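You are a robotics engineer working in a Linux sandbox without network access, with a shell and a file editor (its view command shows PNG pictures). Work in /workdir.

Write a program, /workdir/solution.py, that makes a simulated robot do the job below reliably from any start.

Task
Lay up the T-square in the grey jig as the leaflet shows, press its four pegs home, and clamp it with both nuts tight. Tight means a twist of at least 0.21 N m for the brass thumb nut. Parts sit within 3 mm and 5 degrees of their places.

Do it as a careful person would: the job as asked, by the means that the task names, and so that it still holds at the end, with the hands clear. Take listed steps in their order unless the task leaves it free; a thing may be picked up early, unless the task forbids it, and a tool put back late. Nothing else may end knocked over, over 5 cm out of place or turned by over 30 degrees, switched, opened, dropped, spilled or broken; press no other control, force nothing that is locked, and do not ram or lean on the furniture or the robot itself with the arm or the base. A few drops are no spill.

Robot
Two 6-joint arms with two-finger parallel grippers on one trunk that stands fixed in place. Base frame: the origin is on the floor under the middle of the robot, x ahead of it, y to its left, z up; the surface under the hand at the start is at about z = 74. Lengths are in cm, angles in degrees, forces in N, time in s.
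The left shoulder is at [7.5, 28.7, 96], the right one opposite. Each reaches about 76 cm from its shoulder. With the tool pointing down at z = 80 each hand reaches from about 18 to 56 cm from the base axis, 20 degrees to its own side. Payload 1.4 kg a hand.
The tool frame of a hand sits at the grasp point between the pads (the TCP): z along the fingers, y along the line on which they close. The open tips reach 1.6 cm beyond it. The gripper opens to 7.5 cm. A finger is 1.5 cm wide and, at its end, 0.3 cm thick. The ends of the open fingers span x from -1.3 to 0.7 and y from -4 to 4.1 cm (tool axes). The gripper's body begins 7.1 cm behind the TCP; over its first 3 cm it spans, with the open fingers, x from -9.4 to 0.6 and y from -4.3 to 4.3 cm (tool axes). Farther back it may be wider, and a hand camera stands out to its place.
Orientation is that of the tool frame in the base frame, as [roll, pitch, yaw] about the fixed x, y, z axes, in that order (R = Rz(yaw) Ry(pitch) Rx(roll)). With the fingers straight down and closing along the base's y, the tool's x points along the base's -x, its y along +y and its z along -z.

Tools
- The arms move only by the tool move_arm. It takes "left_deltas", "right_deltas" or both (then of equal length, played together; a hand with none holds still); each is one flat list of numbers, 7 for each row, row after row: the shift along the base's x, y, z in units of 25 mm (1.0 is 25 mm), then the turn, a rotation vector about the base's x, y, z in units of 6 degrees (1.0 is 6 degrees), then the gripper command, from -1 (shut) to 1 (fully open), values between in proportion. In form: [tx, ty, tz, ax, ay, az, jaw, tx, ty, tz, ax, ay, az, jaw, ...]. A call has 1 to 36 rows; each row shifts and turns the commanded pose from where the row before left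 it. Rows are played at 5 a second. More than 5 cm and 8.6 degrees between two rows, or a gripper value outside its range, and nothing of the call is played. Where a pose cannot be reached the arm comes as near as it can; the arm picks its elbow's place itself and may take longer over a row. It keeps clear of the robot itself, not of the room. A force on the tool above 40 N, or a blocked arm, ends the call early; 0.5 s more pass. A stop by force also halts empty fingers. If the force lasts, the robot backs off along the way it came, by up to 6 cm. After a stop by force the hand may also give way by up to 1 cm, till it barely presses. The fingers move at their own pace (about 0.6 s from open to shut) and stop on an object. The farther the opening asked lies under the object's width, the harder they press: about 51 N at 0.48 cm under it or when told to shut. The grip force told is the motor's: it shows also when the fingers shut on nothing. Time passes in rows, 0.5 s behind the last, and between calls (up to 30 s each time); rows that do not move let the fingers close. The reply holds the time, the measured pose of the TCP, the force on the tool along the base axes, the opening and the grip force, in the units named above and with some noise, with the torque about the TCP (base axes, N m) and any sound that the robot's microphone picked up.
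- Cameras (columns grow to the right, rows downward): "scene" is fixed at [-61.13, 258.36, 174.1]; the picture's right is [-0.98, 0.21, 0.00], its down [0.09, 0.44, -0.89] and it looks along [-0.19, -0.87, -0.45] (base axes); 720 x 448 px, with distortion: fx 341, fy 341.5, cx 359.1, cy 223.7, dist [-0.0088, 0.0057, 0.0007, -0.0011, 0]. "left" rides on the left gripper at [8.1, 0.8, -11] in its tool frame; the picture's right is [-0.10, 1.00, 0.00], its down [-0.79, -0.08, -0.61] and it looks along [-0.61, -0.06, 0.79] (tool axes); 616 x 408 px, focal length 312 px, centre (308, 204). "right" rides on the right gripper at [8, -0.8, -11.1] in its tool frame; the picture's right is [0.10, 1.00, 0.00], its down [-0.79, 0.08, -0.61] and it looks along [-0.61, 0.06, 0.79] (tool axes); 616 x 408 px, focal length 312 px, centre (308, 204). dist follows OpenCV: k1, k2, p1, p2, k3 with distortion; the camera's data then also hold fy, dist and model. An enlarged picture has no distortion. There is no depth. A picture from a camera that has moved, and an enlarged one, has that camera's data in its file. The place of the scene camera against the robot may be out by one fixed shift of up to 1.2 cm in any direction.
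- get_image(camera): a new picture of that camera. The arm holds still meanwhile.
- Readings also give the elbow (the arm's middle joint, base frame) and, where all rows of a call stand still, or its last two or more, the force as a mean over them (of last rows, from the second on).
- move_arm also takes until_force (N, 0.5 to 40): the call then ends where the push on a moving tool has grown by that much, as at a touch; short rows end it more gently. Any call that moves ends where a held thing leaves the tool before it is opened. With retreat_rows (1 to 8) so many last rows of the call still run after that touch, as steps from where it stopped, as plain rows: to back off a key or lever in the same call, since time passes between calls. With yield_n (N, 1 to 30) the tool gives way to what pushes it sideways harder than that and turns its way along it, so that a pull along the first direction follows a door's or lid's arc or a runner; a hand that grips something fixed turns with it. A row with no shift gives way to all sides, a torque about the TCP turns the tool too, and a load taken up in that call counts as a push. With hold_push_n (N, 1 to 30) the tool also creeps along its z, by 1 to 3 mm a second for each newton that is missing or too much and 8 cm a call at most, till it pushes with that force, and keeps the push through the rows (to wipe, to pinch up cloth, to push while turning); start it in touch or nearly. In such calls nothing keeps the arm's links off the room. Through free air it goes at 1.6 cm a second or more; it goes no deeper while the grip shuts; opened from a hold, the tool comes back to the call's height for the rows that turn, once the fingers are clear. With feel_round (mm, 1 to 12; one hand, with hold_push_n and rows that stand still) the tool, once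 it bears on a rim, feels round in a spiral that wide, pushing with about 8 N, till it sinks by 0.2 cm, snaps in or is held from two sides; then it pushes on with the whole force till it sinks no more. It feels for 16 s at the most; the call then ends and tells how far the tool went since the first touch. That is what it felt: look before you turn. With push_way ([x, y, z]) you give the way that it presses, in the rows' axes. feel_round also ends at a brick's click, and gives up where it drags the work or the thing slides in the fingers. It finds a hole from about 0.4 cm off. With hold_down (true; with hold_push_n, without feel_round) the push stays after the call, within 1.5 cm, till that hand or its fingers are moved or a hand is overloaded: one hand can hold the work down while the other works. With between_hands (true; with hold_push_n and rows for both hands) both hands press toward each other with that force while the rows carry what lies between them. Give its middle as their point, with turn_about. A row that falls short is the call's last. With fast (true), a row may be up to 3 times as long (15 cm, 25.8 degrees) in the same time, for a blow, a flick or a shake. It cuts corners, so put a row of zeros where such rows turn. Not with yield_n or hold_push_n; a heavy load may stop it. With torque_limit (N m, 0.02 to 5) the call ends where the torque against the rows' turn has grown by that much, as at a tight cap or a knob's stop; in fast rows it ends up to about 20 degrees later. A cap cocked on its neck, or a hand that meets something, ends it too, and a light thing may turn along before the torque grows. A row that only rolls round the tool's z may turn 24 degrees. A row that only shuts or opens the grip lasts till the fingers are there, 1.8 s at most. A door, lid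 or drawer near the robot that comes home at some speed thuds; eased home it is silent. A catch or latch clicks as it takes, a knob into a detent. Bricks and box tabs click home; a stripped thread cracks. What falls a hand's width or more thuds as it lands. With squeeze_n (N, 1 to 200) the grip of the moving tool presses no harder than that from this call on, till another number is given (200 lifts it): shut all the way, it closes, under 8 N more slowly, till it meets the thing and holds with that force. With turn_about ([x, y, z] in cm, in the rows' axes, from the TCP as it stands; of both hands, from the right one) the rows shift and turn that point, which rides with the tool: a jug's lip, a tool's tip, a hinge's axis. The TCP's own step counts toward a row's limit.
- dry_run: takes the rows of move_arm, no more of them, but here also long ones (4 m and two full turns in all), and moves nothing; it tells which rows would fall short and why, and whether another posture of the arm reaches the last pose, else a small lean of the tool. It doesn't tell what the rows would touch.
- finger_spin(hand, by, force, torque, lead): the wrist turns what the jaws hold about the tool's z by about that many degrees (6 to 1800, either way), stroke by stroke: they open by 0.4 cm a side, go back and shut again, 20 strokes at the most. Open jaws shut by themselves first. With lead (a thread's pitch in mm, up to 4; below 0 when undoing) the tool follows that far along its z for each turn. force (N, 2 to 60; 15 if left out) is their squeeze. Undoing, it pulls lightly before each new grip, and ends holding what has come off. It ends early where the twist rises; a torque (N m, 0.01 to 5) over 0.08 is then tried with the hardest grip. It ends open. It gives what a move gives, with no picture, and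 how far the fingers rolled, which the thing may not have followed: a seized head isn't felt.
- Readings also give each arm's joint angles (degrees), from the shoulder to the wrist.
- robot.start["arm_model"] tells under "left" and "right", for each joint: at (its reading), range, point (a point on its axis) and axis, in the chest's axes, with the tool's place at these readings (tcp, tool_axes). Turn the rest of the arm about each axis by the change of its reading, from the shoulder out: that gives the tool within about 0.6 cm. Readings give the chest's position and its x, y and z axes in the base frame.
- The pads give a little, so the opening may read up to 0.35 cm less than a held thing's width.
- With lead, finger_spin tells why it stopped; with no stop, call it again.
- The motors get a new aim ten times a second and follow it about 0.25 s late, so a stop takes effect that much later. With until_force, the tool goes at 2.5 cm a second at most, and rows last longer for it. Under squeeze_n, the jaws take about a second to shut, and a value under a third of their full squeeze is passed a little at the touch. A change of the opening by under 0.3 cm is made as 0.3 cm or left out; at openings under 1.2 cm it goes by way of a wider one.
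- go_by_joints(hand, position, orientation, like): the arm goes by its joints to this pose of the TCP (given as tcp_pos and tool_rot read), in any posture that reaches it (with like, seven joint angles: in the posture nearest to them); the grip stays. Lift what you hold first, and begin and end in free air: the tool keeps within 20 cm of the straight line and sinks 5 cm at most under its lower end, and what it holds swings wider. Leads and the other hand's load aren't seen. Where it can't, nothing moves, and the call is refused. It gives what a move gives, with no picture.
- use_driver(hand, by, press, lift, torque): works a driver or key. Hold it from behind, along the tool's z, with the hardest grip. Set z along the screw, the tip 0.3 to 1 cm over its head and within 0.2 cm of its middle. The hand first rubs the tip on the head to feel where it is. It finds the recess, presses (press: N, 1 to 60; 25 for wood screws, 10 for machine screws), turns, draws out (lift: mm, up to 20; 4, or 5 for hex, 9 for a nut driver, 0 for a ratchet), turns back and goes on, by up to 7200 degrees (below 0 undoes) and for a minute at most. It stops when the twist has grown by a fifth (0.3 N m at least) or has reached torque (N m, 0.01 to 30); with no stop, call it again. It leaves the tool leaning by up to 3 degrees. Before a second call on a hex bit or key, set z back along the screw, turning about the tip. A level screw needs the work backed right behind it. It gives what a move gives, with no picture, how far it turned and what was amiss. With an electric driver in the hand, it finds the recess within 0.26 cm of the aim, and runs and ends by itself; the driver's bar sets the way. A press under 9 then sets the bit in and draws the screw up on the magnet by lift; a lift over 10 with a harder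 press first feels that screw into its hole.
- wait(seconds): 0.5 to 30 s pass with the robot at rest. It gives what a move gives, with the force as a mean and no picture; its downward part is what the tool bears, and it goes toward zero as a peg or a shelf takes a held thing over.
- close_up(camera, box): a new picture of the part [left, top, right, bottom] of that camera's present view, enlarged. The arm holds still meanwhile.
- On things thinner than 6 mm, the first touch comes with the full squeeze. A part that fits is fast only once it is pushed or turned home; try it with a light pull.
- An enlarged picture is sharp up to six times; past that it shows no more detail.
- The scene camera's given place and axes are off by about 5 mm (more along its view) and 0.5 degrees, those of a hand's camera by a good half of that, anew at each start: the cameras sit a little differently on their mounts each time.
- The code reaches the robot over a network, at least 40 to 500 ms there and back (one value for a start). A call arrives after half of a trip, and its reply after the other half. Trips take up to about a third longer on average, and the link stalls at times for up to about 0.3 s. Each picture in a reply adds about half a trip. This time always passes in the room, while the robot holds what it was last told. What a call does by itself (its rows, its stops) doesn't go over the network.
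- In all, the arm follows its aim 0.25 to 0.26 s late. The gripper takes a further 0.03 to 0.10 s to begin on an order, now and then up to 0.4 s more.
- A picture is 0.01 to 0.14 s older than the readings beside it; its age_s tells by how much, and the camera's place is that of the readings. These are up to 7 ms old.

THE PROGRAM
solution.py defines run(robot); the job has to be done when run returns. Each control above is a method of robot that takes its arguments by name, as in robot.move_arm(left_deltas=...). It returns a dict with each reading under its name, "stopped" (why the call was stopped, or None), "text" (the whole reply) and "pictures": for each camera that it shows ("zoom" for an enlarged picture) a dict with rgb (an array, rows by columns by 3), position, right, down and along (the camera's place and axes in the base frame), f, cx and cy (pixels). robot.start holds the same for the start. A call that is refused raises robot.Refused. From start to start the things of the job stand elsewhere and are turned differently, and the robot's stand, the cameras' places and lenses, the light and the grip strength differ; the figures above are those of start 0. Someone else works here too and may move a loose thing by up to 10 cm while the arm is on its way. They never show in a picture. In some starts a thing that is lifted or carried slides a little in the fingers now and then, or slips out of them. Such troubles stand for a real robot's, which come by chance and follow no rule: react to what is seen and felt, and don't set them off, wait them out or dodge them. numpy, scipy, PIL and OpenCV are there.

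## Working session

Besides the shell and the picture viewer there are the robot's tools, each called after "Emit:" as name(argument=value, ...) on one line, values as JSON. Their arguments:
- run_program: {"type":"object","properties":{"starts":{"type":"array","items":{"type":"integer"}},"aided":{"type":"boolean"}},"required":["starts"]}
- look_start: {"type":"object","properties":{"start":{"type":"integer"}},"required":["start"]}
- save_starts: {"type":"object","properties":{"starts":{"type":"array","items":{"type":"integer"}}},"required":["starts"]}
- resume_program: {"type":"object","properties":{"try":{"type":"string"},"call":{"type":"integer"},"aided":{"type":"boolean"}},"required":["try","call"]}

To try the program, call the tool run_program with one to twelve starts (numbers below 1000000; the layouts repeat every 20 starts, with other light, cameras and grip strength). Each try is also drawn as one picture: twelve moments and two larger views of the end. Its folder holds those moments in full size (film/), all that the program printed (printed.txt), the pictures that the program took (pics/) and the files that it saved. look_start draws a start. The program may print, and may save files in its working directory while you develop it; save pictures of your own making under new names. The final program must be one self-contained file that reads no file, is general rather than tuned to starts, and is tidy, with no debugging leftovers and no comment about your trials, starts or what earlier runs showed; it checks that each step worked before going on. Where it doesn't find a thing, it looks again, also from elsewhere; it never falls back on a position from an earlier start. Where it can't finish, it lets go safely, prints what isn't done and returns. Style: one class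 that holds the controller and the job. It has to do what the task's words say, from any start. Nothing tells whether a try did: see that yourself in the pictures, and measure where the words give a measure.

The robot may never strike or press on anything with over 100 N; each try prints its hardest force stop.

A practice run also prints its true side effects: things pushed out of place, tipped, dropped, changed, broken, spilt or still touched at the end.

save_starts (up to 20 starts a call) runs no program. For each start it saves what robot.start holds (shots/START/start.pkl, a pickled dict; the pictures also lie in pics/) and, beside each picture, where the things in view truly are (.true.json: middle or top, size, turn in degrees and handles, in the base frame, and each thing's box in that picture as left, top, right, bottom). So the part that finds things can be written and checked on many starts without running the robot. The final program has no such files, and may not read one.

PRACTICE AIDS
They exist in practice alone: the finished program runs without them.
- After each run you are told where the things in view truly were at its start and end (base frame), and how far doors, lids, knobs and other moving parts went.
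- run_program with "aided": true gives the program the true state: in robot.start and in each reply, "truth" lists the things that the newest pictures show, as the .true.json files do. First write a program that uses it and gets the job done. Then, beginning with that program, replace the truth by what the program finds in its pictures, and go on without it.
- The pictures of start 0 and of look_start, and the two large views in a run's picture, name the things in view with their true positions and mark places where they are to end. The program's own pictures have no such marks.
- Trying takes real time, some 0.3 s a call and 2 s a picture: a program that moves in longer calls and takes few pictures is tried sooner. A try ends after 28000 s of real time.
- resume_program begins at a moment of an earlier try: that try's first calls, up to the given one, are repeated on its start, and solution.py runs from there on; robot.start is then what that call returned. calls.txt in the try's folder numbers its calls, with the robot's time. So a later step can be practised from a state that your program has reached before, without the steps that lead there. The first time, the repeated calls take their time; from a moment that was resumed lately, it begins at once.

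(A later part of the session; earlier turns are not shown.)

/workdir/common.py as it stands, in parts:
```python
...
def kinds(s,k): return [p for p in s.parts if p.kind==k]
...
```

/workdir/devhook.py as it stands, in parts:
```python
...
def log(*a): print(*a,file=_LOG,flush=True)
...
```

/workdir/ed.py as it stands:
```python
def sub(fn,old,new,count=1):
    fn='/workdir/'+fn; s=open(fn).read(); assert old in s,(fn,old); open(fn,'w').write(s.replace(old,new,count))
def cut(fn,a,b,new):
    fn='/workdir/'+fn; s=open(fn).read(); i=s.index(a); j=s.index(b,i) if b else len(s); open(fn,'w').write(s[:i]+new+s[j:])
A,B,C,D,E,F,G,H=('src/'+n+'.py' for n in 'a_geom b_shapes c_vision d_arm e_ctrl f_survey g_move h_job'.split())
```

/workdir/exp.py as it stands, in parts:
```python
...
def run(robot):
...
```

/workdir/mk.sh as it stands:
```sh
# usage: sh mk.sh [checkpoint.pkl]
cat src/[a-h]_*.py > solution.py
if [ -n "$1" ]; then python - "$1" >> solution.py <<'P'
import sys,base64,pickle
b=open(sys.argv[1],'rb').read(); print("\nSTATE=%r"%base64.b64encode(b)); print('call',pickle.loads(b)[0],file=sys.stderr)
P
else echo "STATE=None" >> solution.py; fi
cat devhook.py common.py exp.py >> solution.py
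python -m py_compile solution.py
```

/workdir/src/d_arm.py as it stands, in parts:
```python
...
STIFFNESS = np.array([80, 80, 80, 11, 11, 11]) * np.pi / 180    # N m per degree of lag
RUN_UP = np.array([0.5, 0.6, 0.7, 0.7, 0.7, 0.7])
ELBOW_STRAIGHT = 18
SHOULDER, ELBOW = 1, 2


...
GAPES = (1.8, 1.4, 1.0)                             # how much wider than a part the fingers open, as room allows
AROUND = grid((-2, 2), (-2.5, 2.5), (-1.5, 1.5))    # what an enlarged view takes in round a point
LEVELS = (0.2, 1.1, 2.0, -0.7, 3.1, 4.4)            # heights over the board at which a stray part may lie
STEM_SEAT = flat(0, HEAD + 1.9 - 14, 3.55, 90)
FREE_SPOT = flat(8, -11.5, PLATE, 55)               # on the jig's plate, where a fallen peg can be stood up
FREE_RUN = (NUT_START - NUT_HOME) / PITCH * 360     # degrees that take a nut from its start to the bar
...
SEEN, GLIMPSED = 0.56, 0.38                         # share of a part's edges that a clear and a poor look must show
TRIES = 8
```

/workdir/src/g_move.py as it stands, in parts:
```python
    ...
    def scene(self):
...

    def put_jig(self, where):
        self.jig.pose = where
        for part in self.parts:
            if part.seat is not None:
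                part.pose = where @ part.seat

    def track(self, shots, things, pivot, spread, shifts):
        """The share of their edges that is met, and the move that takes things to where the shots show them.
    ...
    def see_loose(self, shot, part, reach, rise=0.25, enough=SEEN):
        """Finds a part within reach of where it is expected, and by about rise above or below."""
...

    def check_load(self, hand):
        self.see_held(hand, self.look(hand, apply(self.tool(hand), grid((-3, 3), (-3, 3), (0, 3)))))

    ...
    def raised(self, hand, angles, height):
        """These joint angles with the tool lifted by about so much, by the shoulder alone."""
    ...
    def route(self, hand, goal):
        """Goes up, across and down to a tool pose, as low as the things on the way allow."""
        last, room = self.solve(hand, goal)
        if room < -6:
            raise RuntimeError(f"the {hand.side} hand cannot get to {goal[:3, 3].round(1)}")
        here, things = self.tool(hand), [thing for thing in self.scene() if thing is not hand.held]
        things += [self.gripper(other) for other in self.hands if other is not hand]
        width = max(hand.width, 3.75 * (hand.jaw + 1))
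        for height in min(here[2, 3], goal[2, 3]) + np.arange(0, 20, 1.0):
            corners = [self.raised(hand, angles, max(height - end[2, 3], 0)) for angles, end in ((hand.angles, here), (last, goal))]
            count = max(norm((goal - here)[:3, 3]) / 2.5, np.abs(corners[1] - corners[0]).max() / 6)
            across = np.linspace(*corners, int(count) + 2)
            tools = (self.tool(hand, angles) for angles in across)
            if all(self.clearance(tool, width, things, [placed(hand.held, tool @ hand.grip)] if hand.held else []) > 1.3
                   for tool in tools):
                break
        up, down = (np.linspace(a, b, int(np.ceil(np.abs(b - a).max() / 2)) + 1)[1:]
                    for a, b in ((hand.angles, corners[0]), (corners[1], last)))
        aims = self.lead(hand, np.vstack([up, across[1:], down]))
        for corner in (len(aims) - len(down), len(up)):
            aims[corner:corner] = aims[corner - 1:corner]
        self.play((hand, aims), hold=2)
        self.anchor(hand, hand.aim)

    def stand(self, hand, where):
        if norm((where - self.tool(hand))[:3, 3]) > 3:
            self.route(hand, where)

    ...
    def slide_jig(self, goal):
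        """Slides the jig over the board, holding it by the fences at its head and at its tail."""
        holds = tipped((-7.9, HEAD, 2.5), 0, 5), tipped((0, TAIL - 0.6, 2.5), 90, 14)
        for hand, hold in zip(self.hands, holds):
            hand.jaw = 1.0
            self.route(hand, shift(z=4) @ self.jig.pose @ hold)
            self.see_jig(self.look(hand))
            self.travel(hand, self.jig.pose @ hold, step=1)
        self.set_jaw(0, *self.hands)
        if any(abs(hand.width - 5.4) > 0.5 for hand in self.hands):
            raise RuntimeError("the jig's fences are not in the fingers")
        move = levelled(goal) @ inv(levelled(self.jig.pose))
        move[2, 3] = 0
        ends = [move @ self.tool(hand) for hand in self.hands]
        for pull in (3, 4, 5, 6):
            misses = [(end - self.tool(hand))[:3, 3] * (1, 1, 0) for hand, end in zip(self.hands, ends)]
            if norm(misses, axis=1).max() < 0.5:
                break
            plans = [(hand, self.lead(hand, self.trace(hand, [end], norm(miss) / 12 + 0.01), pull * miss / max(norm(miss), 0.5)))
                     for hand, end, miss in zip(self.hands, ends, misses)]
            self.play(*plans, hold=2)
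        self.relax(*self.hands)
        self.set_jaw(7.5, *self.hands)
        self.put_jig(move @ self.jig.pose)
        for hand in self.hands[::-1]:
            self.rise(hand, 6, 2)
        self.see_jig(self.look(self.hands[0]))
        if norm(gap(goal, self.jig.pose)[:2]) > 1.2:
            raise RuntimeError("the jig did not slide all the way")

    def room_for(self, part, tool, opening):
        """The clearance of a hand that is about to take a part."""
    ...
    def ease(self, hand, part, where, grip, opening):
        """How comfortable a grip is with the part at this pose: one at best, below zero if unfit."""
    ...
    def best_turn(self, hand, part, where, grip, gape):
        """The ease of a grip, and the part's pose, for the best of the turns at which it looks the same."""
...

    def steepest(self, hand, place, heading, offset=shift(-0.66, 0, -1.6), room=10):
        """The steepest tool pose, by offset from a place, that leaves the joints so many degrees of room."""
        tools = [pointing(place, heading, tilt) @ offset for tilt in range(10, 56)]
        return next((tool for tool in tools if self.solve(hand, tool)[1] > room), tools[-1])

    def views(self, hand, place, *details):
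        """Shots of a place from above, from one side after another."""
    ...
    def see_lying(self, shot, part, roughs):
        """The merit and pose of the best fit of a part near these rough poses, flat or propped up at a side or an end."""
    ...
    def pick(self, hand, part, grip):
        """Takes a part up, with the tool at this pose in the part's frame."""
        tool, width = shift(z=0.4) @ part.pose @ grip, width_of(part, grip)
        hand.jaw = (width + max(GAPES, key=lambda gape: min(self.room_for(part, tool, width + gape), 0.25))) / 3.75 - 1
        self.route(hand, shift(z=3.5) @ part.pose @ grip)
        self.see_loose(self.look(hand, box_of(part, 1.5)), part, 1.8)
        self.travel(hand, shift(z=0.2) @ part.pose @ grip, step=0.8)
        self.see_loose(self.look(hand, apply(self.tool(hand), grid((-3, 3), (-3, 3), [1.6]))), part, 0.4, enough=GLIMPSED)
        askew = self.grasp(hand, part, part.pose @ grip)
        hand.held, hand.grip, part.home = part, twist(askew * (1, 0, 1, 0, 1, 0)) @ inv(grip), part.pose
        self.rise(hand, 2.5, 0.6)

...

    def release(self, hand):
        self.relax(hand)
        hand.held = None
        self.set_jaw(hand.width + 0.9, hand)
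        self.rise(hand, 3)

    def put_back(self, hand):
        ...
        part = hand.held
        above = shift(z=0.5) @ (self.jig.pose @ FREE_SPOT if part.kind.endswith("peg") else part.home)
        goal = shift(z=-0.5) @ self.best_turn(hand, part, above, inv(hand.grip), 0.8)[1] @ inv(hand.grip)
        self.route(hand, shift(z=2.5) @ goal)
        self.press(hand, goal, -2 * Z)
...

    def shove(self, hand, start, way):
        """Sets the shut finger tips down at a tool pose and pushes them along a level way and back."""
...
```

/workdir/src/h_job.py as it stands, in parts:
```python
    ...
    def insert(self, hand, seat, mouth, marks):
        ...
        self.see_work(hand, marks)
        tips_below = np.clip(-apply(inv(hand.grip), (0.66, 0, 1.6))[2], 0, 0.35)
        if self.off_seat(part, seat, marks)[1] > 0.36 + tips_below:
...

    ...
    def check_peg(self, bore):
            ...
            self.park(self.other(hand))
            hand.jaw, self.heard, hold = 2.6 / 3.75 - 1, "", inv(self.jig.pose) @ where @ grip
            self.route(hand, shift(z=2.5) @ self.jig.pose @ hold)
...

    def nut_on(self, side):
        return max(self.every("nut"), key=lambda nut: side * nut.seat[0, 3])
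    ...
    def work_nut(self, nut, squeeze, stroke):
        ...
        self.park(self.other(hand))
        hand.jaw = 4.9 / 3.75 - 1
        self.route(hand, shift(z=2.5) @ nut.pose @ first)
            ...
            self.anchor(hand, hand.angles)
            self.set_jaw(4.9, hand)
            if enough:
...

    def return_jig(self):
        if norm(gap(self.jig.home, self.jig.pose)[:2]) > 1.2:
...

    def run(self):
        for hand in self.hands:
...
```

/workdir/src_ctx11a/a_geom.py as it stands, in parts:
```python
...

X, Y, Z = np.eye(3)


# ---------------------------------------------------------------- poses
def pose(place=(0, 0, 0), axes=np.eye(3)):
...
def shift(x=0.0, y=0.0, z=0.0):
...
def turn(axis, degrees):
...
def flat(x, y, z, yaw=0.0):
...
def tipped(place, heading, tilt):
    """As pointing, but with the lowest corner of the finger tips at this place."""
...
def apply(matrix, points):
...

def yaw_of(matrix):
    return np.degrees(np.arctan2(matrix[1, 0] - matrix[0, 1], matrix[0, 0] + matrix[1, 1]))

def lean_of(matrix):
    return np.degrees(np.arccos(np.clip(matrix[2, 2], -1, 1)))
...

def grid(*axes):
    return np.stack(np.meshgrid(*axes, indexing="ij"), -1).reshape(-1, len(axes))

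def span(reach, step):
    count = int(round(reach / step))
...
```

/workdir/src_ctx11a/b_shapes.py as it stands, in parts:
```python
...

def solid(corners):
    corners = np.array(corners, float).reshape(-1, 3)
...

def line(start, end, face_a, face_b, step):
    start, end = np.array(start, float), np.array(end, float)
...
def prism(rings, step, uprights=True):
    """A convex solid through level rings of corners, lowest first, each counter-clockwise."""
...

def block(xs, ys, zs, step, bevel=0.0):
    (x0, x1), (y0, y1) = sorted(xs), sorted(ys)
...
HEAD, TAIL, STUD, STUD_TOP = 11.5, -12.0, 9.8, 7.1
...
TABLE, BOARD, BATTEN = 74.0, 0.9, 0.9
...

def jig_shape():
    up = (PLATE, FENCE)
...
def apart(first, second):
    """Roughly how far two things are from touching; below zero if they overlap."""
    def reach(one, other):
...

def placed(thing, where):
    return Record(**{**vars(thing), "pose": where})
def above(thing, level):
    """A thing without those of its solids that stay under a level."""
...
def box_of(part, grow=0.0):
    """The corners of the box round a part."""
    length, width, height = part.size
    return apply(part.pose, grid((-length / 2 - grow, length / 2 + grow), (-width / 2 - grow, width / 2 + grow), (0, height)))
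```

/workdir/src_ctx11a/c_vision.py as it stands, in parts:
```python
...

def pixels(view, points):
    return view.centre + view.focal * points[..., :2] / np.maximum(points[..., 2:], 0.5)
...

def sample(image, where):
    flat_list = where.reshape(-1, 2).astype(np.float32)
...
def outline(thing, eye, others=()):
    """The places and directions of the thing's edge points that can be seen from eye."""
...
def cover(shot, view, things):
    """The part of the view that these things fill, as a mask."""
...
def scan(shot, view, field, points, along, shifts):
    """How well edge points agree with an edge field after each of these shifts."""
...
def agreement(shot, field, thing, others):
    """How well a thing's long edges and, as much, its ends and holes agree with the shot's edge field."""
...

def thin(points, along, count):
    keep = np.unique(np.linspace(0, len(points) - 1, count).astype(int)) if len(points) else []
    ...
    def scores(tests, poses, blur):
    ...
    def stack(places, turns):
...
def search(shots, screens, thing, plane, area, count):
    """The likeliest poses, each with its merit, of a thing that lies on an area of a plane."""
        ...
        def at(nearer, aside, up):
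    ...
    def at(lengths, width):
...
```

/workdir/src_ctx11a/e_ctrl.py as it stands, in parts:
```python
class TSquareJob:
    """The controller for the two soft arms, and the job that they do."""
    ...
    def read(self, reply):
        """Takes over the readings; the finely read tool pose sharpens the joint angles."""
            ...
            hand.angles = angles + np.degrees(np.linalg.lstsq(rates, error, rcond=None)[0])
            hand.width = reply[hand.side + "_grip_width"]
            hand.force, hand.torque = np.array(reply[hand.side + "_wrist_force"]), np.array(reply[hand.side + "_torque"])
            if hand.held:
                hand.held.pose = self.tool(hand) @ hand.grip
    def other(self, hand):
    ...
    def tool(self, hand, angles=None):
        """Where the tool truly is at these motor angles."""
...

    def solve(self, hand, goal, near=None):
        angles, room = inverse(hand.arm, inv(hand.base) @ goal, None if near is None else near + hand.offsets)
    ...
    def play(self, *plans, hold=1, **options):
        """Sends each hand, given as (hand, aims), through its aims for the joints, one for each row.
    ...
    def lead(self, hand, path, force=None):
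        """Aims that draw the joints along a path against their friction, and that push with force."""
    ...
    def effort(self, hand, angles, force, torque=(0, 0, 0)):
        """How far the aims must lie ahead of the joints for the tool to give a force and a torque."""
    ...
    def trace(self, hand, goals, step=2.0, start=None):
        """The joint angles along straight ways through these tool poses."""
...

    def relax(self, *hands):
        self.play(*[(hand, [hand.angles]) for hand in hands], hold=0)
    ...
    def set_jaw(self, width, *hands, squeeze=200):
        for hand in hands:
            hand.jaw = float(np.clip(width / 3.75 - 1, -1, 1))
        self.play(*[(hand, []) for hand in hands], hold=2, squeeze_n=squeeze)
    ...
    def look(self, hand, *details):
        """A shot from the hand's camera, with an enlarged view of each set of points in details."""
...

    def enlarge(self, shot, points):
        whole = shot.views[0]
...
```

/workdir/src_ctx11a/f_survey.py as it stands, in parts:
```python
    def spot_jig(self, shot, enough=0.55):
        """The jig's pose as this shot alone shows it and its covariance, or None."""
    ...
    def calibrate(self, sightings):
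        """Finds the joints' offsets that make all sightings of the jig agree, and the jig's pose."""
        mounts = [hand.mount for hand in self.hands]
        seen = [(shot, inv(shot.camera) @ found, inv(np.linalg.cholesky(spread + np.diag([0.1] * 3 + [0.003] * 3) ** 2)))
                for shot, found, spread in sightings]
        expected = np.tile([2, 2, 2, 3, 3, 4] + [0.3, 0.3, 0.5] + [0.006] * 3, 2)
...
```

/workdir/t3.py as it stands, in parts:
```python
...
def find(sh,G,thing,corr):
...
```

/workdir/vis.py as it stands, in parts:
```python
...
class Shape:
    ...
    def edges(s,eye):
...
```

```bash
cd /workdir && for d in runs/062_*; do python - $d <<'E'
import sys,re
L=open(sys.argv[1]+'/log.txt').read()
out=[]
for nm in ('tighten the far','tighten the near'):
    seg=L[L.index(nm):]; seg=seg[:seg.index('== checkpoint')]
    sw=[l.split() for l in seg.split('\n') if l.startswith('   sw')]
    t=[float(x[-1]) for x in sw]
    out.append(f"{len(t)} steps, start {sw[0][2]} ang {sw[-1][4]} first {t[:4]} last {t[-3:]}")
print(sys.argv[1][-3:],'crack' in L,*out,sep=' | ')
E
done; cat src/[a-h]_*.py > /tmp/final.py; awk 'length>120{print FNR": "length}' /tmp/final.py | wc -l; python - <<'E'
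import ast,re
src=open('/tmp/final.py').read(); t=ast.parse(src)
names=[n.name for n in ast.walk(t) if isinstance(n,ast.FunctionDef)]
for n in t.body:
    if isinstance(n,ast.Assign):
        names+=[x.id for x in ast.walk(n.targets[0]) if isinstance(x,ast.Name)]
print('unused',[n for n in names if len(re.findall(r'\b'+n+r'\b',src))<2])
print('nodoc',[(n.name,n.end_lineno-n.lineno) for n in ast.walk(t) if isinstance(n,ast.FunctionDef) and not ast.get_docstring(n)])
for f in ast.walk(t):
    if isinstance(f,ast.FunctionDef):
        used={x.id for x in ast.walk(f) if isinstance(x,ast.Name) and isinstance(x.ctx,ast.Load)}
        st={x.id for x in ast.walk(f) if isinstance(x,ast.Name) and isinstance(x.ctx,ast.Store)}|{a.arg for a in f.args.args}
        u=st-used-{'_','self'}
        if u: print(f.name,u)
attrs=set(re.findall(r'\.(\w+)',src))
for a in ('force','torque','blur','angles','holes','home','turned','reply'):
    print(a,len(re.findall(r'\.'+a+r'\b',src)))
E
```

```text
200 | False | 28 steps, start 2101 ang 69.8 first [0.05, 0.1, 0.12, 0.14] last [0.36, 0.43, 0.46] | 13 steps, start 2215 ang 20.1 first [0.15, 0.26, 0.3, 0.25] last [0.32, 0.41, 0.51]
201 | False | 28 steps, start 2078 ang 76.9 first [-0.02, -0.01, 0.03, 0.13] last [0.4, 0.43, 0.46] | 4 steps, start 2217 ang 1.4 first [0.19, 0.3, 0.42, 0.49] last [0.3, 0.42, 0.49]
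202 | False | 25 steps, start 2089 ang 67.8 first [0.13, 0.2, 0.14, 0.17] last [0.4, 0.44, 0.46] | 5 steps, start 2228 ang 2.3 first [0.16, 0.33, 0.42, 0.43] last [0.42, 0.43, 0.47]
203 | False | 28 steps, start 2097 ang 76.5 first [0.14, 0.17, 0.18, 0.22] last [0.41, 0.38, 0.45] | 3 steps, start 2237 ang 0.2 first [0.17, 0.34, 0.46] last [0.17, 0.34, 0.46]
204 | False | 32 steps, start 2098 ang 86.8 first [0.11, 0.19, 0.14, 0.14] last [0.44, 0.42, 0.48] | 4 steps, start 2238 ang 1.3 first [0.12, 0.2, 0.34, 0.45] last [0.2, 0.34, 0.45]
205 | False | 24 steps, start 2062 ang 62.5 first [0.08, 0.15, 0.13, 0.15] last [0.39, 0.41, 0.45] | 4 steps, start 2225 ang 1.1 first [0.13, 0.27, 0.37, 0.51] last [0.27, 0.37, 0.51]
206 | False | 26 steps, start 2066 ang 70.6 first [0.06, 0.13, 0.18, 0.23] last [0.42, 0.43, 0.48] | 4 steps, start 2232 ang 1.0 first [0.26, 0.27, 0.35, 0.55] last [0.27, 0.35, 0.55]
207 | False | 25 steps, start 2092 ang 62.1 first [0.1, 0.18, 0.13, 0.18] last [0.42, 0.41, 0.51] | 4 steps, start 2226 ang 1.0 first [0.15, 0.24, 0.4, 0.47] last [0.24, 0.4, 0.47]
208 | False | 20 steps, start 2096 ang 50.2 first [0.11, 0.09, 0.2, 0.2] last [0.43, 0.43, 0.48] | 4 steps, start 2219 ang 1.0 first [0.18, 0.35, 0.4, 0.45] last [0.35, 0.4, 0.45]
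209 | False | 20 steps, start 2094 ang 52.0 first [0.16, 0.18, 0.2, 0.22] last [0.37, 0.4, 0.45] | 5 steps, start 2218 ang 3.2 first [0.21, 0.34, 0.37, 0.44] last [0.37, 0.44, 0.45]
210 | False | 30 steps, start 2072 ang 80.4 first [0.03, 0.18, 0.11, 0.12] last [0.41, 0.42, 0.46] | 4 steps, start 2216 ang 1.0 first [0.13, 0.33, 0.4, 0.5] last [0.33, 0.4, 0.5]
211 | False | 26 steps, start 2074 ang 70.5 first [0.1, 0.13, 0.17, 0.2] last [0.4, 0.41, 0.46] | 4 steps, start 2218 ang 1.2 first [0.19, 0.25, 0.41, 0.52] last [0.25, 0.41, 0.52]
30
unused ['__init__']
nodoc [('pose', 3), ('untwist', 1), ('shift', 1), ('turn', 1), ('flat', 1), ('levelled', 1), ('apply', 1), ('yaw_of', 1), ('lean_of', 1), ('wrap', 1), ('unit', 1), ('grid', 1), ('span', 2), ('solid', 3), ('join', 2), ('moved', 4), ('line', 5), ('block', 4), ('ring', 2), ('jig_shape', 13), ('placed', 1), ('camera_of', 2), ('pixels', 1), ('in_frame', 1), ('sample', 4), ('thin', 2), ('run', 1), ('reach', 3), ('scores', 4), ('stack', 3), ('at', 1), ('__init__', 10), ('other', 1), ('solve', 3), ('relax', 1), ('set_jaw', 3), ('gripper', 1), ('enlarge', 7), ('scene', 1), ('around', 1), ('put_jig', 4), ('see_jig', 1), ('check_load', 1), ('stand', 2), ('park', 1), ('nearest_hand', 1), ('release', 4), ('every', 1), ('nut_on', 1), ('return_jig', 2), ('empty_hands', 3), ('clear_hands', 4), ('run', 10), ('at', 2), ('misfit', 6), ('promise', 5), ('swung', 2), ('stroke', 5), ('stroke', 6)]
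force 1
torque 3
blur 0
angles 33
holes 2
home 7
turned 5
reply 5
```

```bash
cd /workdir && for f in src/*.py; do awk -v f=$f 'length>120{print f":"FNR": "$0}' $f; done; cat devhook.py
```

```text
src/b_shapes.py:169:         parts.append(prism([[(back, -2.2, z), (front, -2.2, z), (front, 2.2, z), (back, 2.2, z)] for z, back, front in housing], 1))
src/b_shapes.py:210:     return apply(part.pose, grid((-length / 2 - grow, length / 2 + grow), (-width / 2 - grow, width / 2 + grow), (0, height)))
src/c_vision.py:111:         screens = [placed(other, inv(start) @ other.pose) for other in others if not any(other is thing for thing in things)]
src/c_vision.py:191:     fences = [grid((-8.04, 8.04), HEAD + span(2.4, 0.8), (3.2, 4.2)), grid((-6.8, 6.8), HEAD + span(2.3, 2.3)[::2], (3.2, 4.2)),
src/c_vision.py:219:             merit = scores(tests, base @ stack(draws[:, :3], draws[:, 3:]), blur) - 0.02 * norm(draws[:, 2:5] / (2, 0.08, 0.08), axis=1) ** 2
src/c_vision.py:261:             np.add.at(stamp, (np.rint(places.imag).astype(int) % size[0], np.rint(places.real).astype(int) % size[1]), values)
src/c_vision.py:280:         image = np.dstack([cv2.GaussianBlur(view.image[..., :2], (0, 0), 0.8), ~cover(shot, view, [shot.gripper] + screens)])
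src/c_vision.py:289:         weight = np.min([face, peg, *around, *beside], axis=0)[2] * (apply(inv(shot.camera), places)[:, 2] > 2) / (back ** 2).sum(1)
src/c_vision.py:306:     middle, ahead, beside = (pixels(shot.views[0], apply(inv(shot.camera), middles + step)) for step in (0, axis, aside))
src/c_vision.py:313:     inside, ends, sides = at(span(1, 1), 0), at((beyond, -beyond), 0), np.array([at(span(1, 1), w) for w in (0.75, -0.75)])
src/c_vision.py:317:     merit = (0.7 * np.tanh((warmth - sides[:, :, 1].mean(1).max(0)) / 0.08) + 0.4 * np.tanh((warmth - ends[:, 1].max(0)) / 0.08)
src/e_ctrl.py:34:             hand.force, hand.torque = np.array(reply[hand.side + "_wrist_force"]), np.array(reply[hand.side + "_torque"])
src/e_ctrl.py:196:         move = shift(*shifts[scan(whole, whole.views[0], field, *outline(fingers, shot.camera[:3, 3]), shifts).argmax()])
src/e_ctrl.py:198:             move, met, _ = align([looks], [fingers], [], shot.camera, (0.25, 0.25, 0.25, 0.35, 0.35, 0.35), reaches, move)
src/f_survey.py:14:         seen = [(shot, inv(shot.camera) @ found, inv(np.linalg.cholesky(spread + np.diag([0.1] * 3 + [0.003] * 3) ** 2)))
src/f_survey.py:60:                 found = search(shots, self.scene(), parts[0], shift(z=self.floor + BATTEN * (kinds[0] != "nut")), area, len(parts))
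src/g_move.py:118:         return min([lowest - min(self.floor, floor) + 0.6] + [apart(mover, thing) for mover in movers for thing in things])
src/g_move.py:141:             corners = [self.raised(hand, angles, max(height - end[2, 3], 0)) for angles, end in ((hand.angles, here), (last, goal))]
src/g_move.py:186:             plans = [(hand, self.lead(hand, self.trace(hand, [end], norm(miss) / 12 + 0.01), pull * miss / max(norm(miss), 0.5)))
src/g_move.py:255:         """The merit and pose of the best fit of a part near these rough poses, flat or propped up at a side or an end."""
src/g_move.py:261:                 met, move = self.track([shot], [part], part.pose, (1, 1, 0.4, 0.6 + abs(roll) / 5, 0.6 + min(abs(pitch), 5), 3),
src/g_move.py:268:                         fits.append((agreement(shot, field, placed(part, where), others + [shot.gripper]) - doubt, where))
src/g_move.py:281:             finds = [search(shots, others + [above(self.jig, plane[2, 3])], part, plane, area, 1)[0] for plane in planes]
src/g_move.py:283:             merit, where = self.see_lying(shot, part, [where for merit, where in finds[:3] if merit > finds[0][0] - 0.15])
src/g_move.py:328:         self.play((hand, aims + [aims[-1] + self.effort(hand, path[-1], force * share) for share in np.linspace(0, 1, 5)]))
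src/g_move.py:348:         self.see_loose(self.look(hand, apply(self.tool(hand), grid((-3, 3), (-3, 3), [1.6]))), part, 0.4, enough=GLIMPSED)
src/h_job.py:215:             self.shove(hand, self.jig.pose @ tipped((0, tail - 2, 2.7), 90, 33), (short + beyond) * self.jig.pose[:3, 1])
src/h_job.py:232:             self.shove(hand, self.jig.pose @ tipped((start, 7, 2.8), 0, 30), -side * (way + 0.3 * attempt) * self.jig.pose[:3, 0])
src/h_job.py:299:                 easy = [heading for heading in headings if self.ease(hand, nut, nut.pose @ turn(Z, heading), grip, 4.9) > 0.7]
src/h_job.py:302:                     choices.append((sweep + 5 * hand.aside - 0.1 * tilt, hand, turn(Z, np.mean(easy) + sweep / 2) @ grip, sweep))

import pickle, time, sys, base64, os
np.set_printoptions(precision=2,suppress=True,linewidth=170)
DEG=np.array([1,1,1,57.3,57.3,57.3])
class Tap:
    def __init__(s,robot,n=0): s.r=robot; s.start=robot.start; s.n=n; s.Refused=robot.Refused
    def __getattr__(s,name):
        def f(**k):
            try: r=getattr(s.r,name)(**k)
            except s.Refused as e: log('   [refused]',s.n,name,e); raise
            s.n+=1
            if r.get('stopped'): log('   [stop]',s.n,r['stopped'])
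            for key in r:
                if 'reach' in key: log('   [reach]',s.n,key,r[key])
            snd=[l for l in r['text'].split('\n') if 'sound' in l.lower() or 'heard' in l.lower() or 'micro' in l.lower()]
            if snd: log('   [snd]',s.n,snd)
            return r
        return f
_LOG=open('log.txt','w')
def log(*a): print(*a,file=_LOG,flush=True)
_mv=make_view
def make_view(p):
    v=_mv(p); v.rgb=p['rgb']; return v
_al=align
METS=[]
def align(*a,**k):
    r=_al(*a,**k); METS.append(r[1:]); return r
_tr=TSquareJob.track
DUMP=True
def _track(s,shots,things,pivot,spread,shifts):
    METS.clear()
    met,m=_tr(s,shots,things,pivot,spread,shifts)
    log(f'   see {[x.n for x in shots]} {shots[0].hand.side[0]} {things[0].kind} {met:.2f}/{len(METS)//2}',None if m is None else untwist(inv(pivot)@m@pivot)*DEG)
    for shot in shots if DUMP else []:
        fn=f'see_{shot.n:04d}.pkl'
        rec=pickle.load(open(fn,'rb')) if os.path.exists(fn) else dict(side=shot.hand.side,width=shot.hand.width,tool=shot.gripper.pose,views=[(cv2.imencode('.jpg',v.rgb,[1,95])[1],v.focal,v.centre) for v in shot.views],fits=[])
        sc=s.scene()
        rec['camera']=shot.camera
        rec['fits'].append(dict(camera=shot.camera,grippers=[(h.width,s.tool(h)) for h in s.hands],shots=[x.n for x in shots],scene=[(t.kind,t.pose) for t in sc],things=[[i for i,t in enumerate(sc) if t is u][0] for u in things],move=m,pivot=pivot,spread=spread,shifts=shifts.astype('float16'),met=met))
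        pickle.dump(rec,open(fn,'wb'))
    return met,m
TSquareJob.track=_track
_lk=TSquareJob.look
def _look(s,*a):
    shot=_lk(s,*a); shot.n=s.robot.n; return shot
TSquareJob.look=_look
def checkpoint(s,name):
    st={k:v for k,v in vars(s).items() if k not in('robot','reply')}
    pickle.dump((s.robot.n,st),open(f'ck_{name}.pkl','wb')); log('== checkpoint',name,'call',s.robot.n,'t',s.reply['t'])
def begin(robot):
    if STATE is None: return TSquareJob(Tap(robot))
    n,st=pickle.loads(base64.b64decode(STATE)); s=TSquareJob.__new__(TSquareJob); vars(s).update(st); s.robot=Tap(robot,n); s.reply=robot.start; s.heard=''
    for t in s.parts:
        new=make_part(t.kind)
        for k,v in vars(new).items():
            if k in('shape','size','holes','period') or not hasattr(t,k): setattr(t,k,v)
    s.jig.shape=jig_shape()
    return s
def verbose(*names):
    for name in names:
        def mk(name,f):
            def g(s,*a,**k):
                n,t=s.robot.n,s.reply['t']; r=f(s,*a,**k); log(f'  {name} calls {n}-{s.robot.n} {s.reply["t"]-t:.0f}s',*([r] if isinstance(r,(float,bool,np.bool_)) else [])); return r
            return g
        setattr(TSquareJob,name,mk(name,getattr(TSquareJob,name)))
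verbose('pick','line_up','slide_jig')
_os=TSquareJob.off_seat
def _off(s,p,seat,marks):
    r=_os(s,p,seat,marks); log('  off_seat',p.kind,np.array(r),untwist(inv(s.jig.pose@seat)@p.pose)*DEG); return r
TSquareJob.off_seat=_off
_cg=TSquareJob.choose_grip
def _cgr(s,p,seat):
    r=_cg(s,p,seat); log('  grip',p.kind,round(r[0],2),r[1].side,apply(r[2],[.66,0,1.6]),round(180-lean_of(r[2])),'at',r[3][:3,3],round(yaw_of(r[3]))); return r
TSquareJob.choose_grip=_cgr

_se=search
def search(shots,screens,thing,plane,area,count):
    r=_se(shots,screens,thing,plane,area,count); log('   search',thing.kind,[(round(float(m),2),w[:3,3].round(1).tolist(),round(yaw_of(w))) for m,w in r]); return r
_sp=search_pegs
def search_pegs(*a):
    r=_sp(*a); log('   search pegs',[(round(float(m),2),w[:3,3].round(1).tolist()) for m,w in r]); return r
```

```bash
cd /workdir && cp -r src src_ctx11b && python - <<'E'
from ed import *
def doc(fn,head,text):
    ind=' '*(len(head)-len(head.lstrip())+4)
    sub(fn,head+'\n',head+'\n'+ind+'"""'+text+'"""\n')
# ---- long lines
sub(B,'''        parts.append(prism([[(back, -2.2, z), (front, -2.2, z), (front, 2.2, z), (back, 2.2, z)] for z, back, front in housing], 1))''',
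'''        parts.append(prism([[(back, -2.2, z), (front, -2.2, z), (front, 2.2, z), (back, 2.2, z)]
                            for z, back, front in housing], 1))''')
sub(B,'''    length, width, height = part.size
    return apply(part.pose, grid((-length / 2 - grow, length / 2 + grow), (-width / 2 - grow, width / 2 + grow), (0, height)))''',
'''    x, y = np.array(part.size[:2]) / 2 + grow
    return apply(part.pose, grid((-x, x), (-y, y), (0, part.size[2])))''')
sub(C,'''        screens = [placed(other, inv(start) @ other.pose) for other in others if not any(other is thing for thing in things)]''',
'''        screens = [placed(other, inv(start) @ other.pose) for other in others
                   if not any(other is thing for thing in things)]''')
sub(C,'''    fences = [grid((-8.04, 8.04), HEAD + span(2.4, 0.8), (3.2, 4.2)), grid((-6.8, 6.8), HEAD + span(2.3, 2.3)[::2], (3.2, 4.2)),
              grid((-0.5, 0.5), [HEAD + 2.3], (3.2, 4.2)), grid((-2.34, 2.34), TAIL + span(1, 1), (3.2, 4.2))]''',
'''    fences = [grid((-x, x), ys, (3.2, 4.2)) for x, ys in (
        (8.04, HEAD + span(2.4, 0.8)), (6.8, (HEAD - 2.3, HEAD + 2.3)), (0.5, [HEAD + 2.3]), (2.34, TAIL + span(1, 1)))]''')
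sub(C,'''            merit = scores(tests, base @ stack(draws[:, :3], draws[:, 3:]), blur) - 0.02 * norm(draws[:, 2:5] / (2, 0.08, 0.08), axis=1) ** 2
''','''            merit = scores(tests, base @ stack(draws[:, :3], draws[:, 3:]), blur)
            merit = merit - 0.02 * norm(draws[:, 2:5] / (2, 0.08, 0.08), axis=1) ** 2
''')
sub(C,'''            np.add.at(stamp, (np.rint(places.imag).astype(int) % size[0], np.rint(places.real).astype(int) % size[1]), values)
''','''            row, column = np.rint([places.imag, places.real]).astype(int)
            np.add.at(stamp, (row % size[0], column % size[1]), values)
''')
sub(C,'''        image = np.dstack([cv2.GaussianBlur(view.image[..., :2], (0, 0), 0.8), ~cover(shot, view, [shot.gripper] + screens)])
''','''        free = ~cover(shot, view, [shot.gripper] + screens)
        image = np.dstack([cv2.GaussianBlur(view.image[..., :2], (0, 0), 0.8), free])
''')
sub(C,'''        weight = np.min([face, peg, *around, *beside], axis=0)[2] * (apply(inv(shot.camera), places)[:, 2] > 2) / (back ** 2).sum(1)
''','''        in_front = apply(inv(shot.camera), places)[:, 2] > 2
        weight = np.min([face, peg, *around, *beside], axis=0)[2] * in_front / (back ** 2).sum(1)
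''')
sub(C,'''    middle, ahead, beside = (pixels(shot.views[0], apply(inv(shot.camera), middles + step)) for step in (0, axis, aside))
''','''    middle, ahead, beside = (pixels(shot.views[0], apply(inv(shot.camera), middles + step))
                             for step in (0, axis, aside))
''')
sub(C,'''    inside, ends, sides = at(span(1, 1), 0), at((beyond, -beyond), 0), np.array([at(span(1, 1), w) for w in (0.75, -0.75)])
''','''    inside, ends = at(span(1, 1), 0), at((beyond, -beyond), 0)
    sides = np.array([at(span(1, 1), width) for width in (0.75, -0.75)])
''')
sub(C,'''    merit = (0.7 * np.tanh((warmth - sides[:, :, 1].mean(1).max(0)) / 0.08) + 0.4 * np.tanh((warmth - ends[:, 1].max(0)) / 0.08)
             + 0.25 * np.tanh((inside - sides.mean(0))[:, 0].max(0) / 0.15) + 1.2 * edges.min(0) + 0.3 * edges.max(0))
''','''    merit = (0.7 * np.tanh((warmth - sides[:, :, 1].mean(1).max(0)) / 0.08)
             + 0.4 * np.tanh((warmth - ends[:, 1].max(0)) / 0.08)
             + 0.25 * np.tanh((inside - sides.mean(0))[:, 0].max(0) / 0.15)
             + 1.2 * edges.min(0) + 0.3 * edges.max(0))
''')
sub(E,'''            hand.width = reply[hand.side + "_grip_width"]
            hand.force, hand.torque = np.array(reply[hand.side + "_wrist_force"]), np.array(reply[hand.side + "_torque"])
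''','''            hand.width, hand.torque = reply[hand.side + "_grip_width"], reply[hand.side + "_torque"]
''')
sub(E,'''        move = shift(*shifts[scan(whole, whole.views[0], field, *outline(fingers, shot.camera[:3, 3]), shifts).argmax()])
''','''        merits = scan(whole, whole.views[0], field, *outline(fingers, shot.camera[:3, 3]), shifts)
        move, spread = shift(*shifts[merits.argmax()]), (0.25, 0.25, 0.25, 0.35, 0.35, 0.35)
''')
sub(E,'''shot.camera, (0.25, 0.25, 0.25, 0.35, 0.35, 0.35), reaches, move)''','''shot.camera, spread, reaches, move)''')
sub(F,'''        mounts = [hand.mount for hand in self.hands]
        seen = [(shot, inv(shot.camera) @ found, inv(np.linalg.cholesky(spread + np.diag([0.1] * 3 + [0.003] * 3) ** 2)))
''','''        mounts, play = [hand.mount for hand in self.hands], np.diag([0.1] * 3 + [0.003] * 3) ** 2
        seen = [(shot, inv(shot.camera) @ found, inv(np.linalg.cholesky(spread + play)))
''')
sub(F,'''                found = search(shots, self.scene(), parts[0], shift(z=self.floor + BATTEN * (kinds[0] != "nut")), area, len(parts))
''','''                plane = shift(z=self.floor + BATTEN * (kinds[0] != "nut"))
                found = search(shots, self.scene(), parts[0], plane, area, len(parts))
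''')
sub(G,'''        return min([lowest - min(self.floor, floor) + 0.6] + [apart(mover, thing) for mover in movers for thing in things])
''','''        gaps = [apart(mover, thing) for mover in movers for thing in things]
        return min([lowest - min(self.floor, floor) + 0.6] + gaps)
''')
sub(G,'''            corners = [self.raised(hand, angles, max(height - end[2, 3], 0)) for angles, end in ((hand.angles, here), (last, goal))]
''','''            corners = [self.raised(hand, angles, max(height - end[2, 3], 0))
                       for angles, end in ((hand.angles, here), (last, goal))]
''')
sub(G,'''            plans = [(hand, self.lead(hand, self.trace(hand, [end], norm(miss) / 12 + 0.01), pull * miss / max(norm(miss), 0.5)))
                     for hand, end, miss in zip(self.hands, ends, misses)]
''','''            plans = []
            for hand, end, miss in zip(self.hands, ends, misses):
                path = self.trace(hand, [end], norm(miss) / 12 + 0.01)
                plans.append((hand, self.lead(hand, path, pull * miss / max(norm(miss), 0.5))))
''')
sub(G,'''flat or propped up at a side or an end."""''','''flat or propped up."""''')
sub(G,'''                met, move = self.track([shot], [part], part.pose, (1, 1, 0.4, 0.6 + abs(roll) / 5, 0.6 + min(abs(pitch), 5), 3),
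                                       grid(span(1.2, 0.15), span(1.2, 0.15), [0]))
''','''                spread = 1, 1, 0.4, 0.6 + abs(roll) / 5, 0.6 + min(abs(pitch), 5), 3
                met, move = self.track([shot], [part], part.pose, spread, grid(span(1.2, 0.15), span(1.2, 0.15), [0]))
''')
sub(G,'''                        fits.append((agreement(shot, field, placed(part, where), others + [shot.gripper]) - doubt, where))
''','''                        merit = agreement(shot, field, placed(part, where), others + [shot.gripper])
                        fits.append((merit - doubt, where))
''')
sub(G,'''            finds = [search(shots, others + [above(self.jig, plane[2, 3])], part, plane, area, 1)[0] for plane in planes]
            finds.sort(key=lambda one: -one[0])
            merit, where = self.see_lying(shot, part, [where for merit, where in finds[:3] if merit > finds[0][0] - 0.15])
''','''            finds = sorted((search(shots, others + [above(self.jig, plane[2, 3])], part, plane, area, 1)[0]
                            for plane in planes), key=lambda find: -find[0])
            roughs = [where for merit, where in finds[:3] if merit > finds[0][0] - 0.15]
            merit, where = self.see_lying(shot, part, roughs)
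''')
sub(G,'''        self.play((hand, aims + [aims[-1] + self.effort(hand, path[-1], force * share) for share in np.linspace(0, 1, 5)]))
''','''        pushes = [aims[-1] + self.effort(hand, path[-1], force * share) for share in np.linspace(0, 1, 5)]
        self.play((hand, aims + pushes))
''')
sub(G,'''        self.see_loose(self.look(hand, apply(self.tool(hand), grid((-3, 3), (-3, 3), [1.6]))), part, 0.4, enough=GLIMPSED)
''','''        tips = apply(self.tool(hand), grid((-3, 3), (-3, 3), [1.6]))
        self.see_loose(self.look(hand, tips), part, 0.4, enough=GLIMPSED)
''')
sub(H,'''            self.shove(hand, self.jig.pose @ tipped((0, tail - 2, 2.7), 90, 33), (short + beyond) * self.jig.pose[:3, 1])
''','''            behind = self.jig.pose @ tipped((0, tail - 2, 2.7), 90, 33)
            self.shove(hand, behind, (short + beyond) * self.jig.pose[:3, 1])
''')
sub(H,'''            self.shove(hand, self.jig.pose @ tipped((start, 7, 2.8), 0, 30), -side * (way + 0.3 * attempt) * self.jig.pose[:3, 0])
''','''            beside = self.jig.pose @ tipped((start, 7, 2.8), 0, 30)
            self.shove(hand, beside, -side * (way + 0.3 * attempt) * self.jig.pose[:3, 0])
''')
sub(H,'''                easy = [heading for heading in headings if self.ease(hand, nut, nut.pose @ turn(Z, heading), grip, 4.9) > 0.7]
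''','''                easy = [heading for heading in headings
                        if self.ease(hand, nut, nut.pose @ turn(Z, heading), grip, NUT_OPENING) > 0.7]
''')
sub(H,'''                    choices.append((sweep + 5 * hand.aside - 0.1 * tilt, hand, turn(Z, np.mean(easy) + sweep / 2) @ grip, sweep))
''','''                    first = turn(Z, np.mean(easy) + sweep / 2) @ grip
                    choices.append((sweep + 5 * hand.aside - 0.1 * tilt, hand, first, sweep))
''')
# ---- names for repeated numbers
sub(H,'hand.jaw = 4.9 / 3.75 - 1','hand.jaw = jaw_for(NUT_OPENING)')
sub(H,'self.set_jaw(4.9, hand)','self.set_jaw(NUT_OPENING, hand)')
sub(H,'''            hand.jaw, self.heard, hold = 2.6 / 3.75 - 1, "", inv''','''            hand.jaw, self.heard, hold = jaw_for(2.6), "", inv''')
sub(G,'''        hand.jaw = (width + max(GAPES, key=lambda gape: min(self.room_for(part, tool, width + gape), 0.25))) / 3.75 - 1''',
'''        hand.jaw = jaw_for(width + max(GAPES, key=lambda gape: min(self.room_for(part, tool, width + gape), 0.25)))''')
sub(E,'hand.jaw = float(np.clip(width / 3.75 - 1, -1, 1))','hand.jaw = jaw_for(width)')
sub(G,'3.75 * (hand.jaw + 1)','OPEN / 2 * (hand.jaw + 1)')
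sub(G,'self.set_jaw(7.5, *self.hands)','self.set_jaw(OPEN, *self.hands)')
sub(D,'''RUN_UP = np.array([0.5, 0.6, 0.7, 0.7, 0.7, 0.7])
ELBOW_STRAIGHT = 18
SHOULDER, ELBOW = 1, 2
''','''RUN_UP = np.array([0.5, 0.6, 0.7, 0.7, 0.7, 0.7])           # how far a joint backs off before a fine step
ELBOW_STRAIGHT = 18                                         # the elbow's reading with the arm stretched out
SHOULDER, ELBOW = 1, 2
OPEN = 7.5


def jaw_for(width):
    """The gripper command for an opening."""
    return float(np.clip(2 * width / OPEN - 1, -1, 1))
''')
sub(D,'''AROUND = grid''','''NUT_OPENING = 4.9                                   # of the fingers round a nut, between two strokes
AROUND = grid''')
sub(D,'''TRIES = 8
''','''TRIES = 8                                           # for each step
''')
sub(D,'''STEM_SEAT = flat(0, HEAD + 1.9 - 14, 3.55, 90)
''','''STEM_SEAT = flat(0, HEAD + 1.9 - 14, 3.55, 90)      # in the jig, against the stop
''')
sub(A,'X, Y, Z = np.eye(3)\n','X, Y, Z = np.eye(3)\nTIP = np.array([0.66, 0, 1.6])     # the front corner of the finger tips, in the tool frame\n')
import re
for fn in (A,G,H):
    s=open('/workdir/'+fn).read()
    s=s.replace('shift(-0.66, 0, -1.6)','shift(*-TIP)').replace('apply(inv(hand.grip), (0.66, 0, 1.6))','apply(inv(hand.grip), TIP)')
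    open('/workdir/'+fn,'w').write(s)
# ---- docstrings
doc(A,'def yaw_of(matrix):',"How far a pose is turned about the vertical.")
doc(A,'def lean_of(matrix):',"How far a pose's z axis is from the vertical.")
doc(A,'def grid(*axes):',"All combinations of these values, one to a row.")
doc(A,'def span(reach, step):',"Evenly spaced values from -reach to reach.")
doc(B,'def solid(corners):',"A convex solid without edge points.")
doc(B,'def line(start, end, face_a, face_b, step):',"The points of a straight edge between two faces.")
doc(B,'def block(xs, ys, zs, step, bevel=0.0):',"A box, its top edges bevelled by so much.")
doc(B,'def jig_shape():',"The plate with its bed, stop, tail rest, fences and studs.")
doc(B,'def placed(thing, where):',"A copy of a thing at another pose.")
doc(C,'def pixels(view, points):',"Where points in the camera's frame show in a view.")
doc(C,'def sample(image, where):',"An image's values between its pixels.")
doc(C,'def thin(points, along, count):',"So many of these edge points, evenly chosen.")
doc(E,'    def solve(self, hand, goal, near=None):',"The motor angles for a true tool pose, and the room left to the nearest joint limit.")
doc(E,'    def relax(self, *hands):',"Takes the push off the hands by aiming at where they are.")
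doc(E,'    def enlarge(self, shot, points):',"Adds to a shot an enlarged view of these points.")
doc(G,'    def put_jig(self, where):',"Notes a new pose of the jig, and so of all that lies in it.")
doc(G,'    def check_load(self, hand):',"Sees that the hand still holds its part, and how.")
doc(G,'    def stand(self, hand, where):',"Brings a hand near a tool pose, unless it is there.")
doc(G,'    def release(self, hand):',"Lets go and lifts the hand clear.")
doc(H,'    def nut_on(self, side):',"The nut on the far stud (side 1) or on the near one.")
doc(H,'    def return_jig(self):',"Slides the jig back to where it was found.")
doc(H,'    def run(self):',"Does the steps in order as far as they succeed, clears up, and prints the outcome.")
sub(F,'    def spot_jig(','\n    # ------------------------------------------------------------ finding things\n\n    def spot_jig(')
E
tail -c 120 src/e_ctrl.py | cat -A | tail -3; cat src/[a-h]_*.py > /tmp/final.py; awk 'length>120{print FNR": "$0}' /tmp/final.py; grep -n "0\.66\|3\.75" /tmp/final.py; grep -n -B3 -A2 "finding things" /tmp/final.py; python - <<'E'
s=open('/tmp/final.py').read()
import re
print([s[:m.start()].count('\n') for m in re.finditer(r'\n\n\n\n|\n\n\n    | +\n',s)])
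E
cat t49.py; cat off.py | head -30
```

```text
        if met > 0.4:$
            hand.mount = inv(fingers.pose) @ inv(move) @ shot.camera$
$
19:TIP = np.array([0.66, 0, 1.6])     # the front corner of the finger tips, in the tool frame
276:    cuts = [(-6, -6.9, 1.3, 2.5), (-4, -5.2, 1.15, 1.6), (-1.4, -3.05, 0.92, 0.65), (1.6, -0.6, 0.66, 0.3)]
981-            hand.mount = inv(fingers.pose) @ inv(move) @ shot.camera
982-
983-
984:    # ------------------------------------------------------------ finding things
985-
986-    def spot_jig(self, shot, enough=0.55):
[980]
from t45 import *
for d in sorted(sum([glob.glob('runs/'+a) for a in sys.argv[1].split(',')],[])):
    L=open(d+'/log.txt').read()
    for g,res in groups(d):
        if g[0][1]!='stem' or not res.startswith('seek'): continue
        if 'DROP stem' in L[:L.index(f'lying {g[0][0]} ')]: continue
        s,part,shots=setup(d,g)
        m=re.search(r'\[(.*?)\] (-?[\d.]+) ->',res); part.pose=flat(*map(float,m[1].split()),float(m[2]))
        if abs(part.pose[2,3]-s.floor-.9)>.05 and g is not None: part.pose=part.pose@turn(Y,-2.3)
        print(d[5:],[x[2] for x in g],res[res.index('->'):]); t=time.time()
        try: s.seek(part); ok='ok'
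        except RuntimeError as e: ok='LOST'
        print('   =>',ok,round(time.time()-t),'s')
import pickle,glob,sys,time
exec(compile(''.join(open(f).read() for f in sorted(glob.glob('/workdir/src/[a-h]_*.py'))),'all','exec'))
from show import sheet
np.set_printoptions(precision=2,suppress=True,linewidth=170)
DEG=np.array([1,1,1,57.3,57.3,57.3])
def load(fn):
    n,st=pickle.load(open(fn,'rb')); s=TSquareJob.__new__(TSquareJob); vars(s).update(st); return s
def part_of(s,k,i=0): return [p for p in s.parts if p.kind==k][i]
```

```bash
cd /workdir && python - <<'E'
from ed import *
s=open(E).read().rstrip('\n')+'\n'; open(E,'w').write(s)
sub(G,'''        above = shift(z=0.5) @ (self.jig.pose @ FREE_SPOT if part.kind.endswith("peg") else part.home)
        goal = shift(z=-0.5) @ self.best_turn(hand, part, above, inv''','''        over = shift(z=0.5) @ (self.jig.pose @ FREE_SPOT if part.kind.endswith("peg") else part.home)
        goal = shift(z=-0.5) @ self.best_turn(hand, part, over, inv''')
open('devhook.py','a').write('''
_rd=TSquareJob.read
def _read(s,reply):
    _rd(s,reply)
    for h in s.hands: h.force=np.array(reply[h.side+'_wrist_force']); h.torque=np.array(h.torque)
TSquareJob.read=_read
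''')
E
python t49.py '062_start200' 2>&1 | tail -20; cp exp_full.py exp.py; sh mk.sh
```

```text
062_start200 [0.57] -> [70.76 -6.77 76.01] 90.1 1.2
      98 0.56 [70.69 -6.72 76.07] 89.5 [ 0.83 -0.35]
   => ok 11 s
062_start200 [0.65] -> [68.59 -5.49 75.81] 59.1 2.9
      107 0.63 [68.35 -5.51 76.11] 58.4 [ 1.13 -1.79]
   => ok 4 s
```

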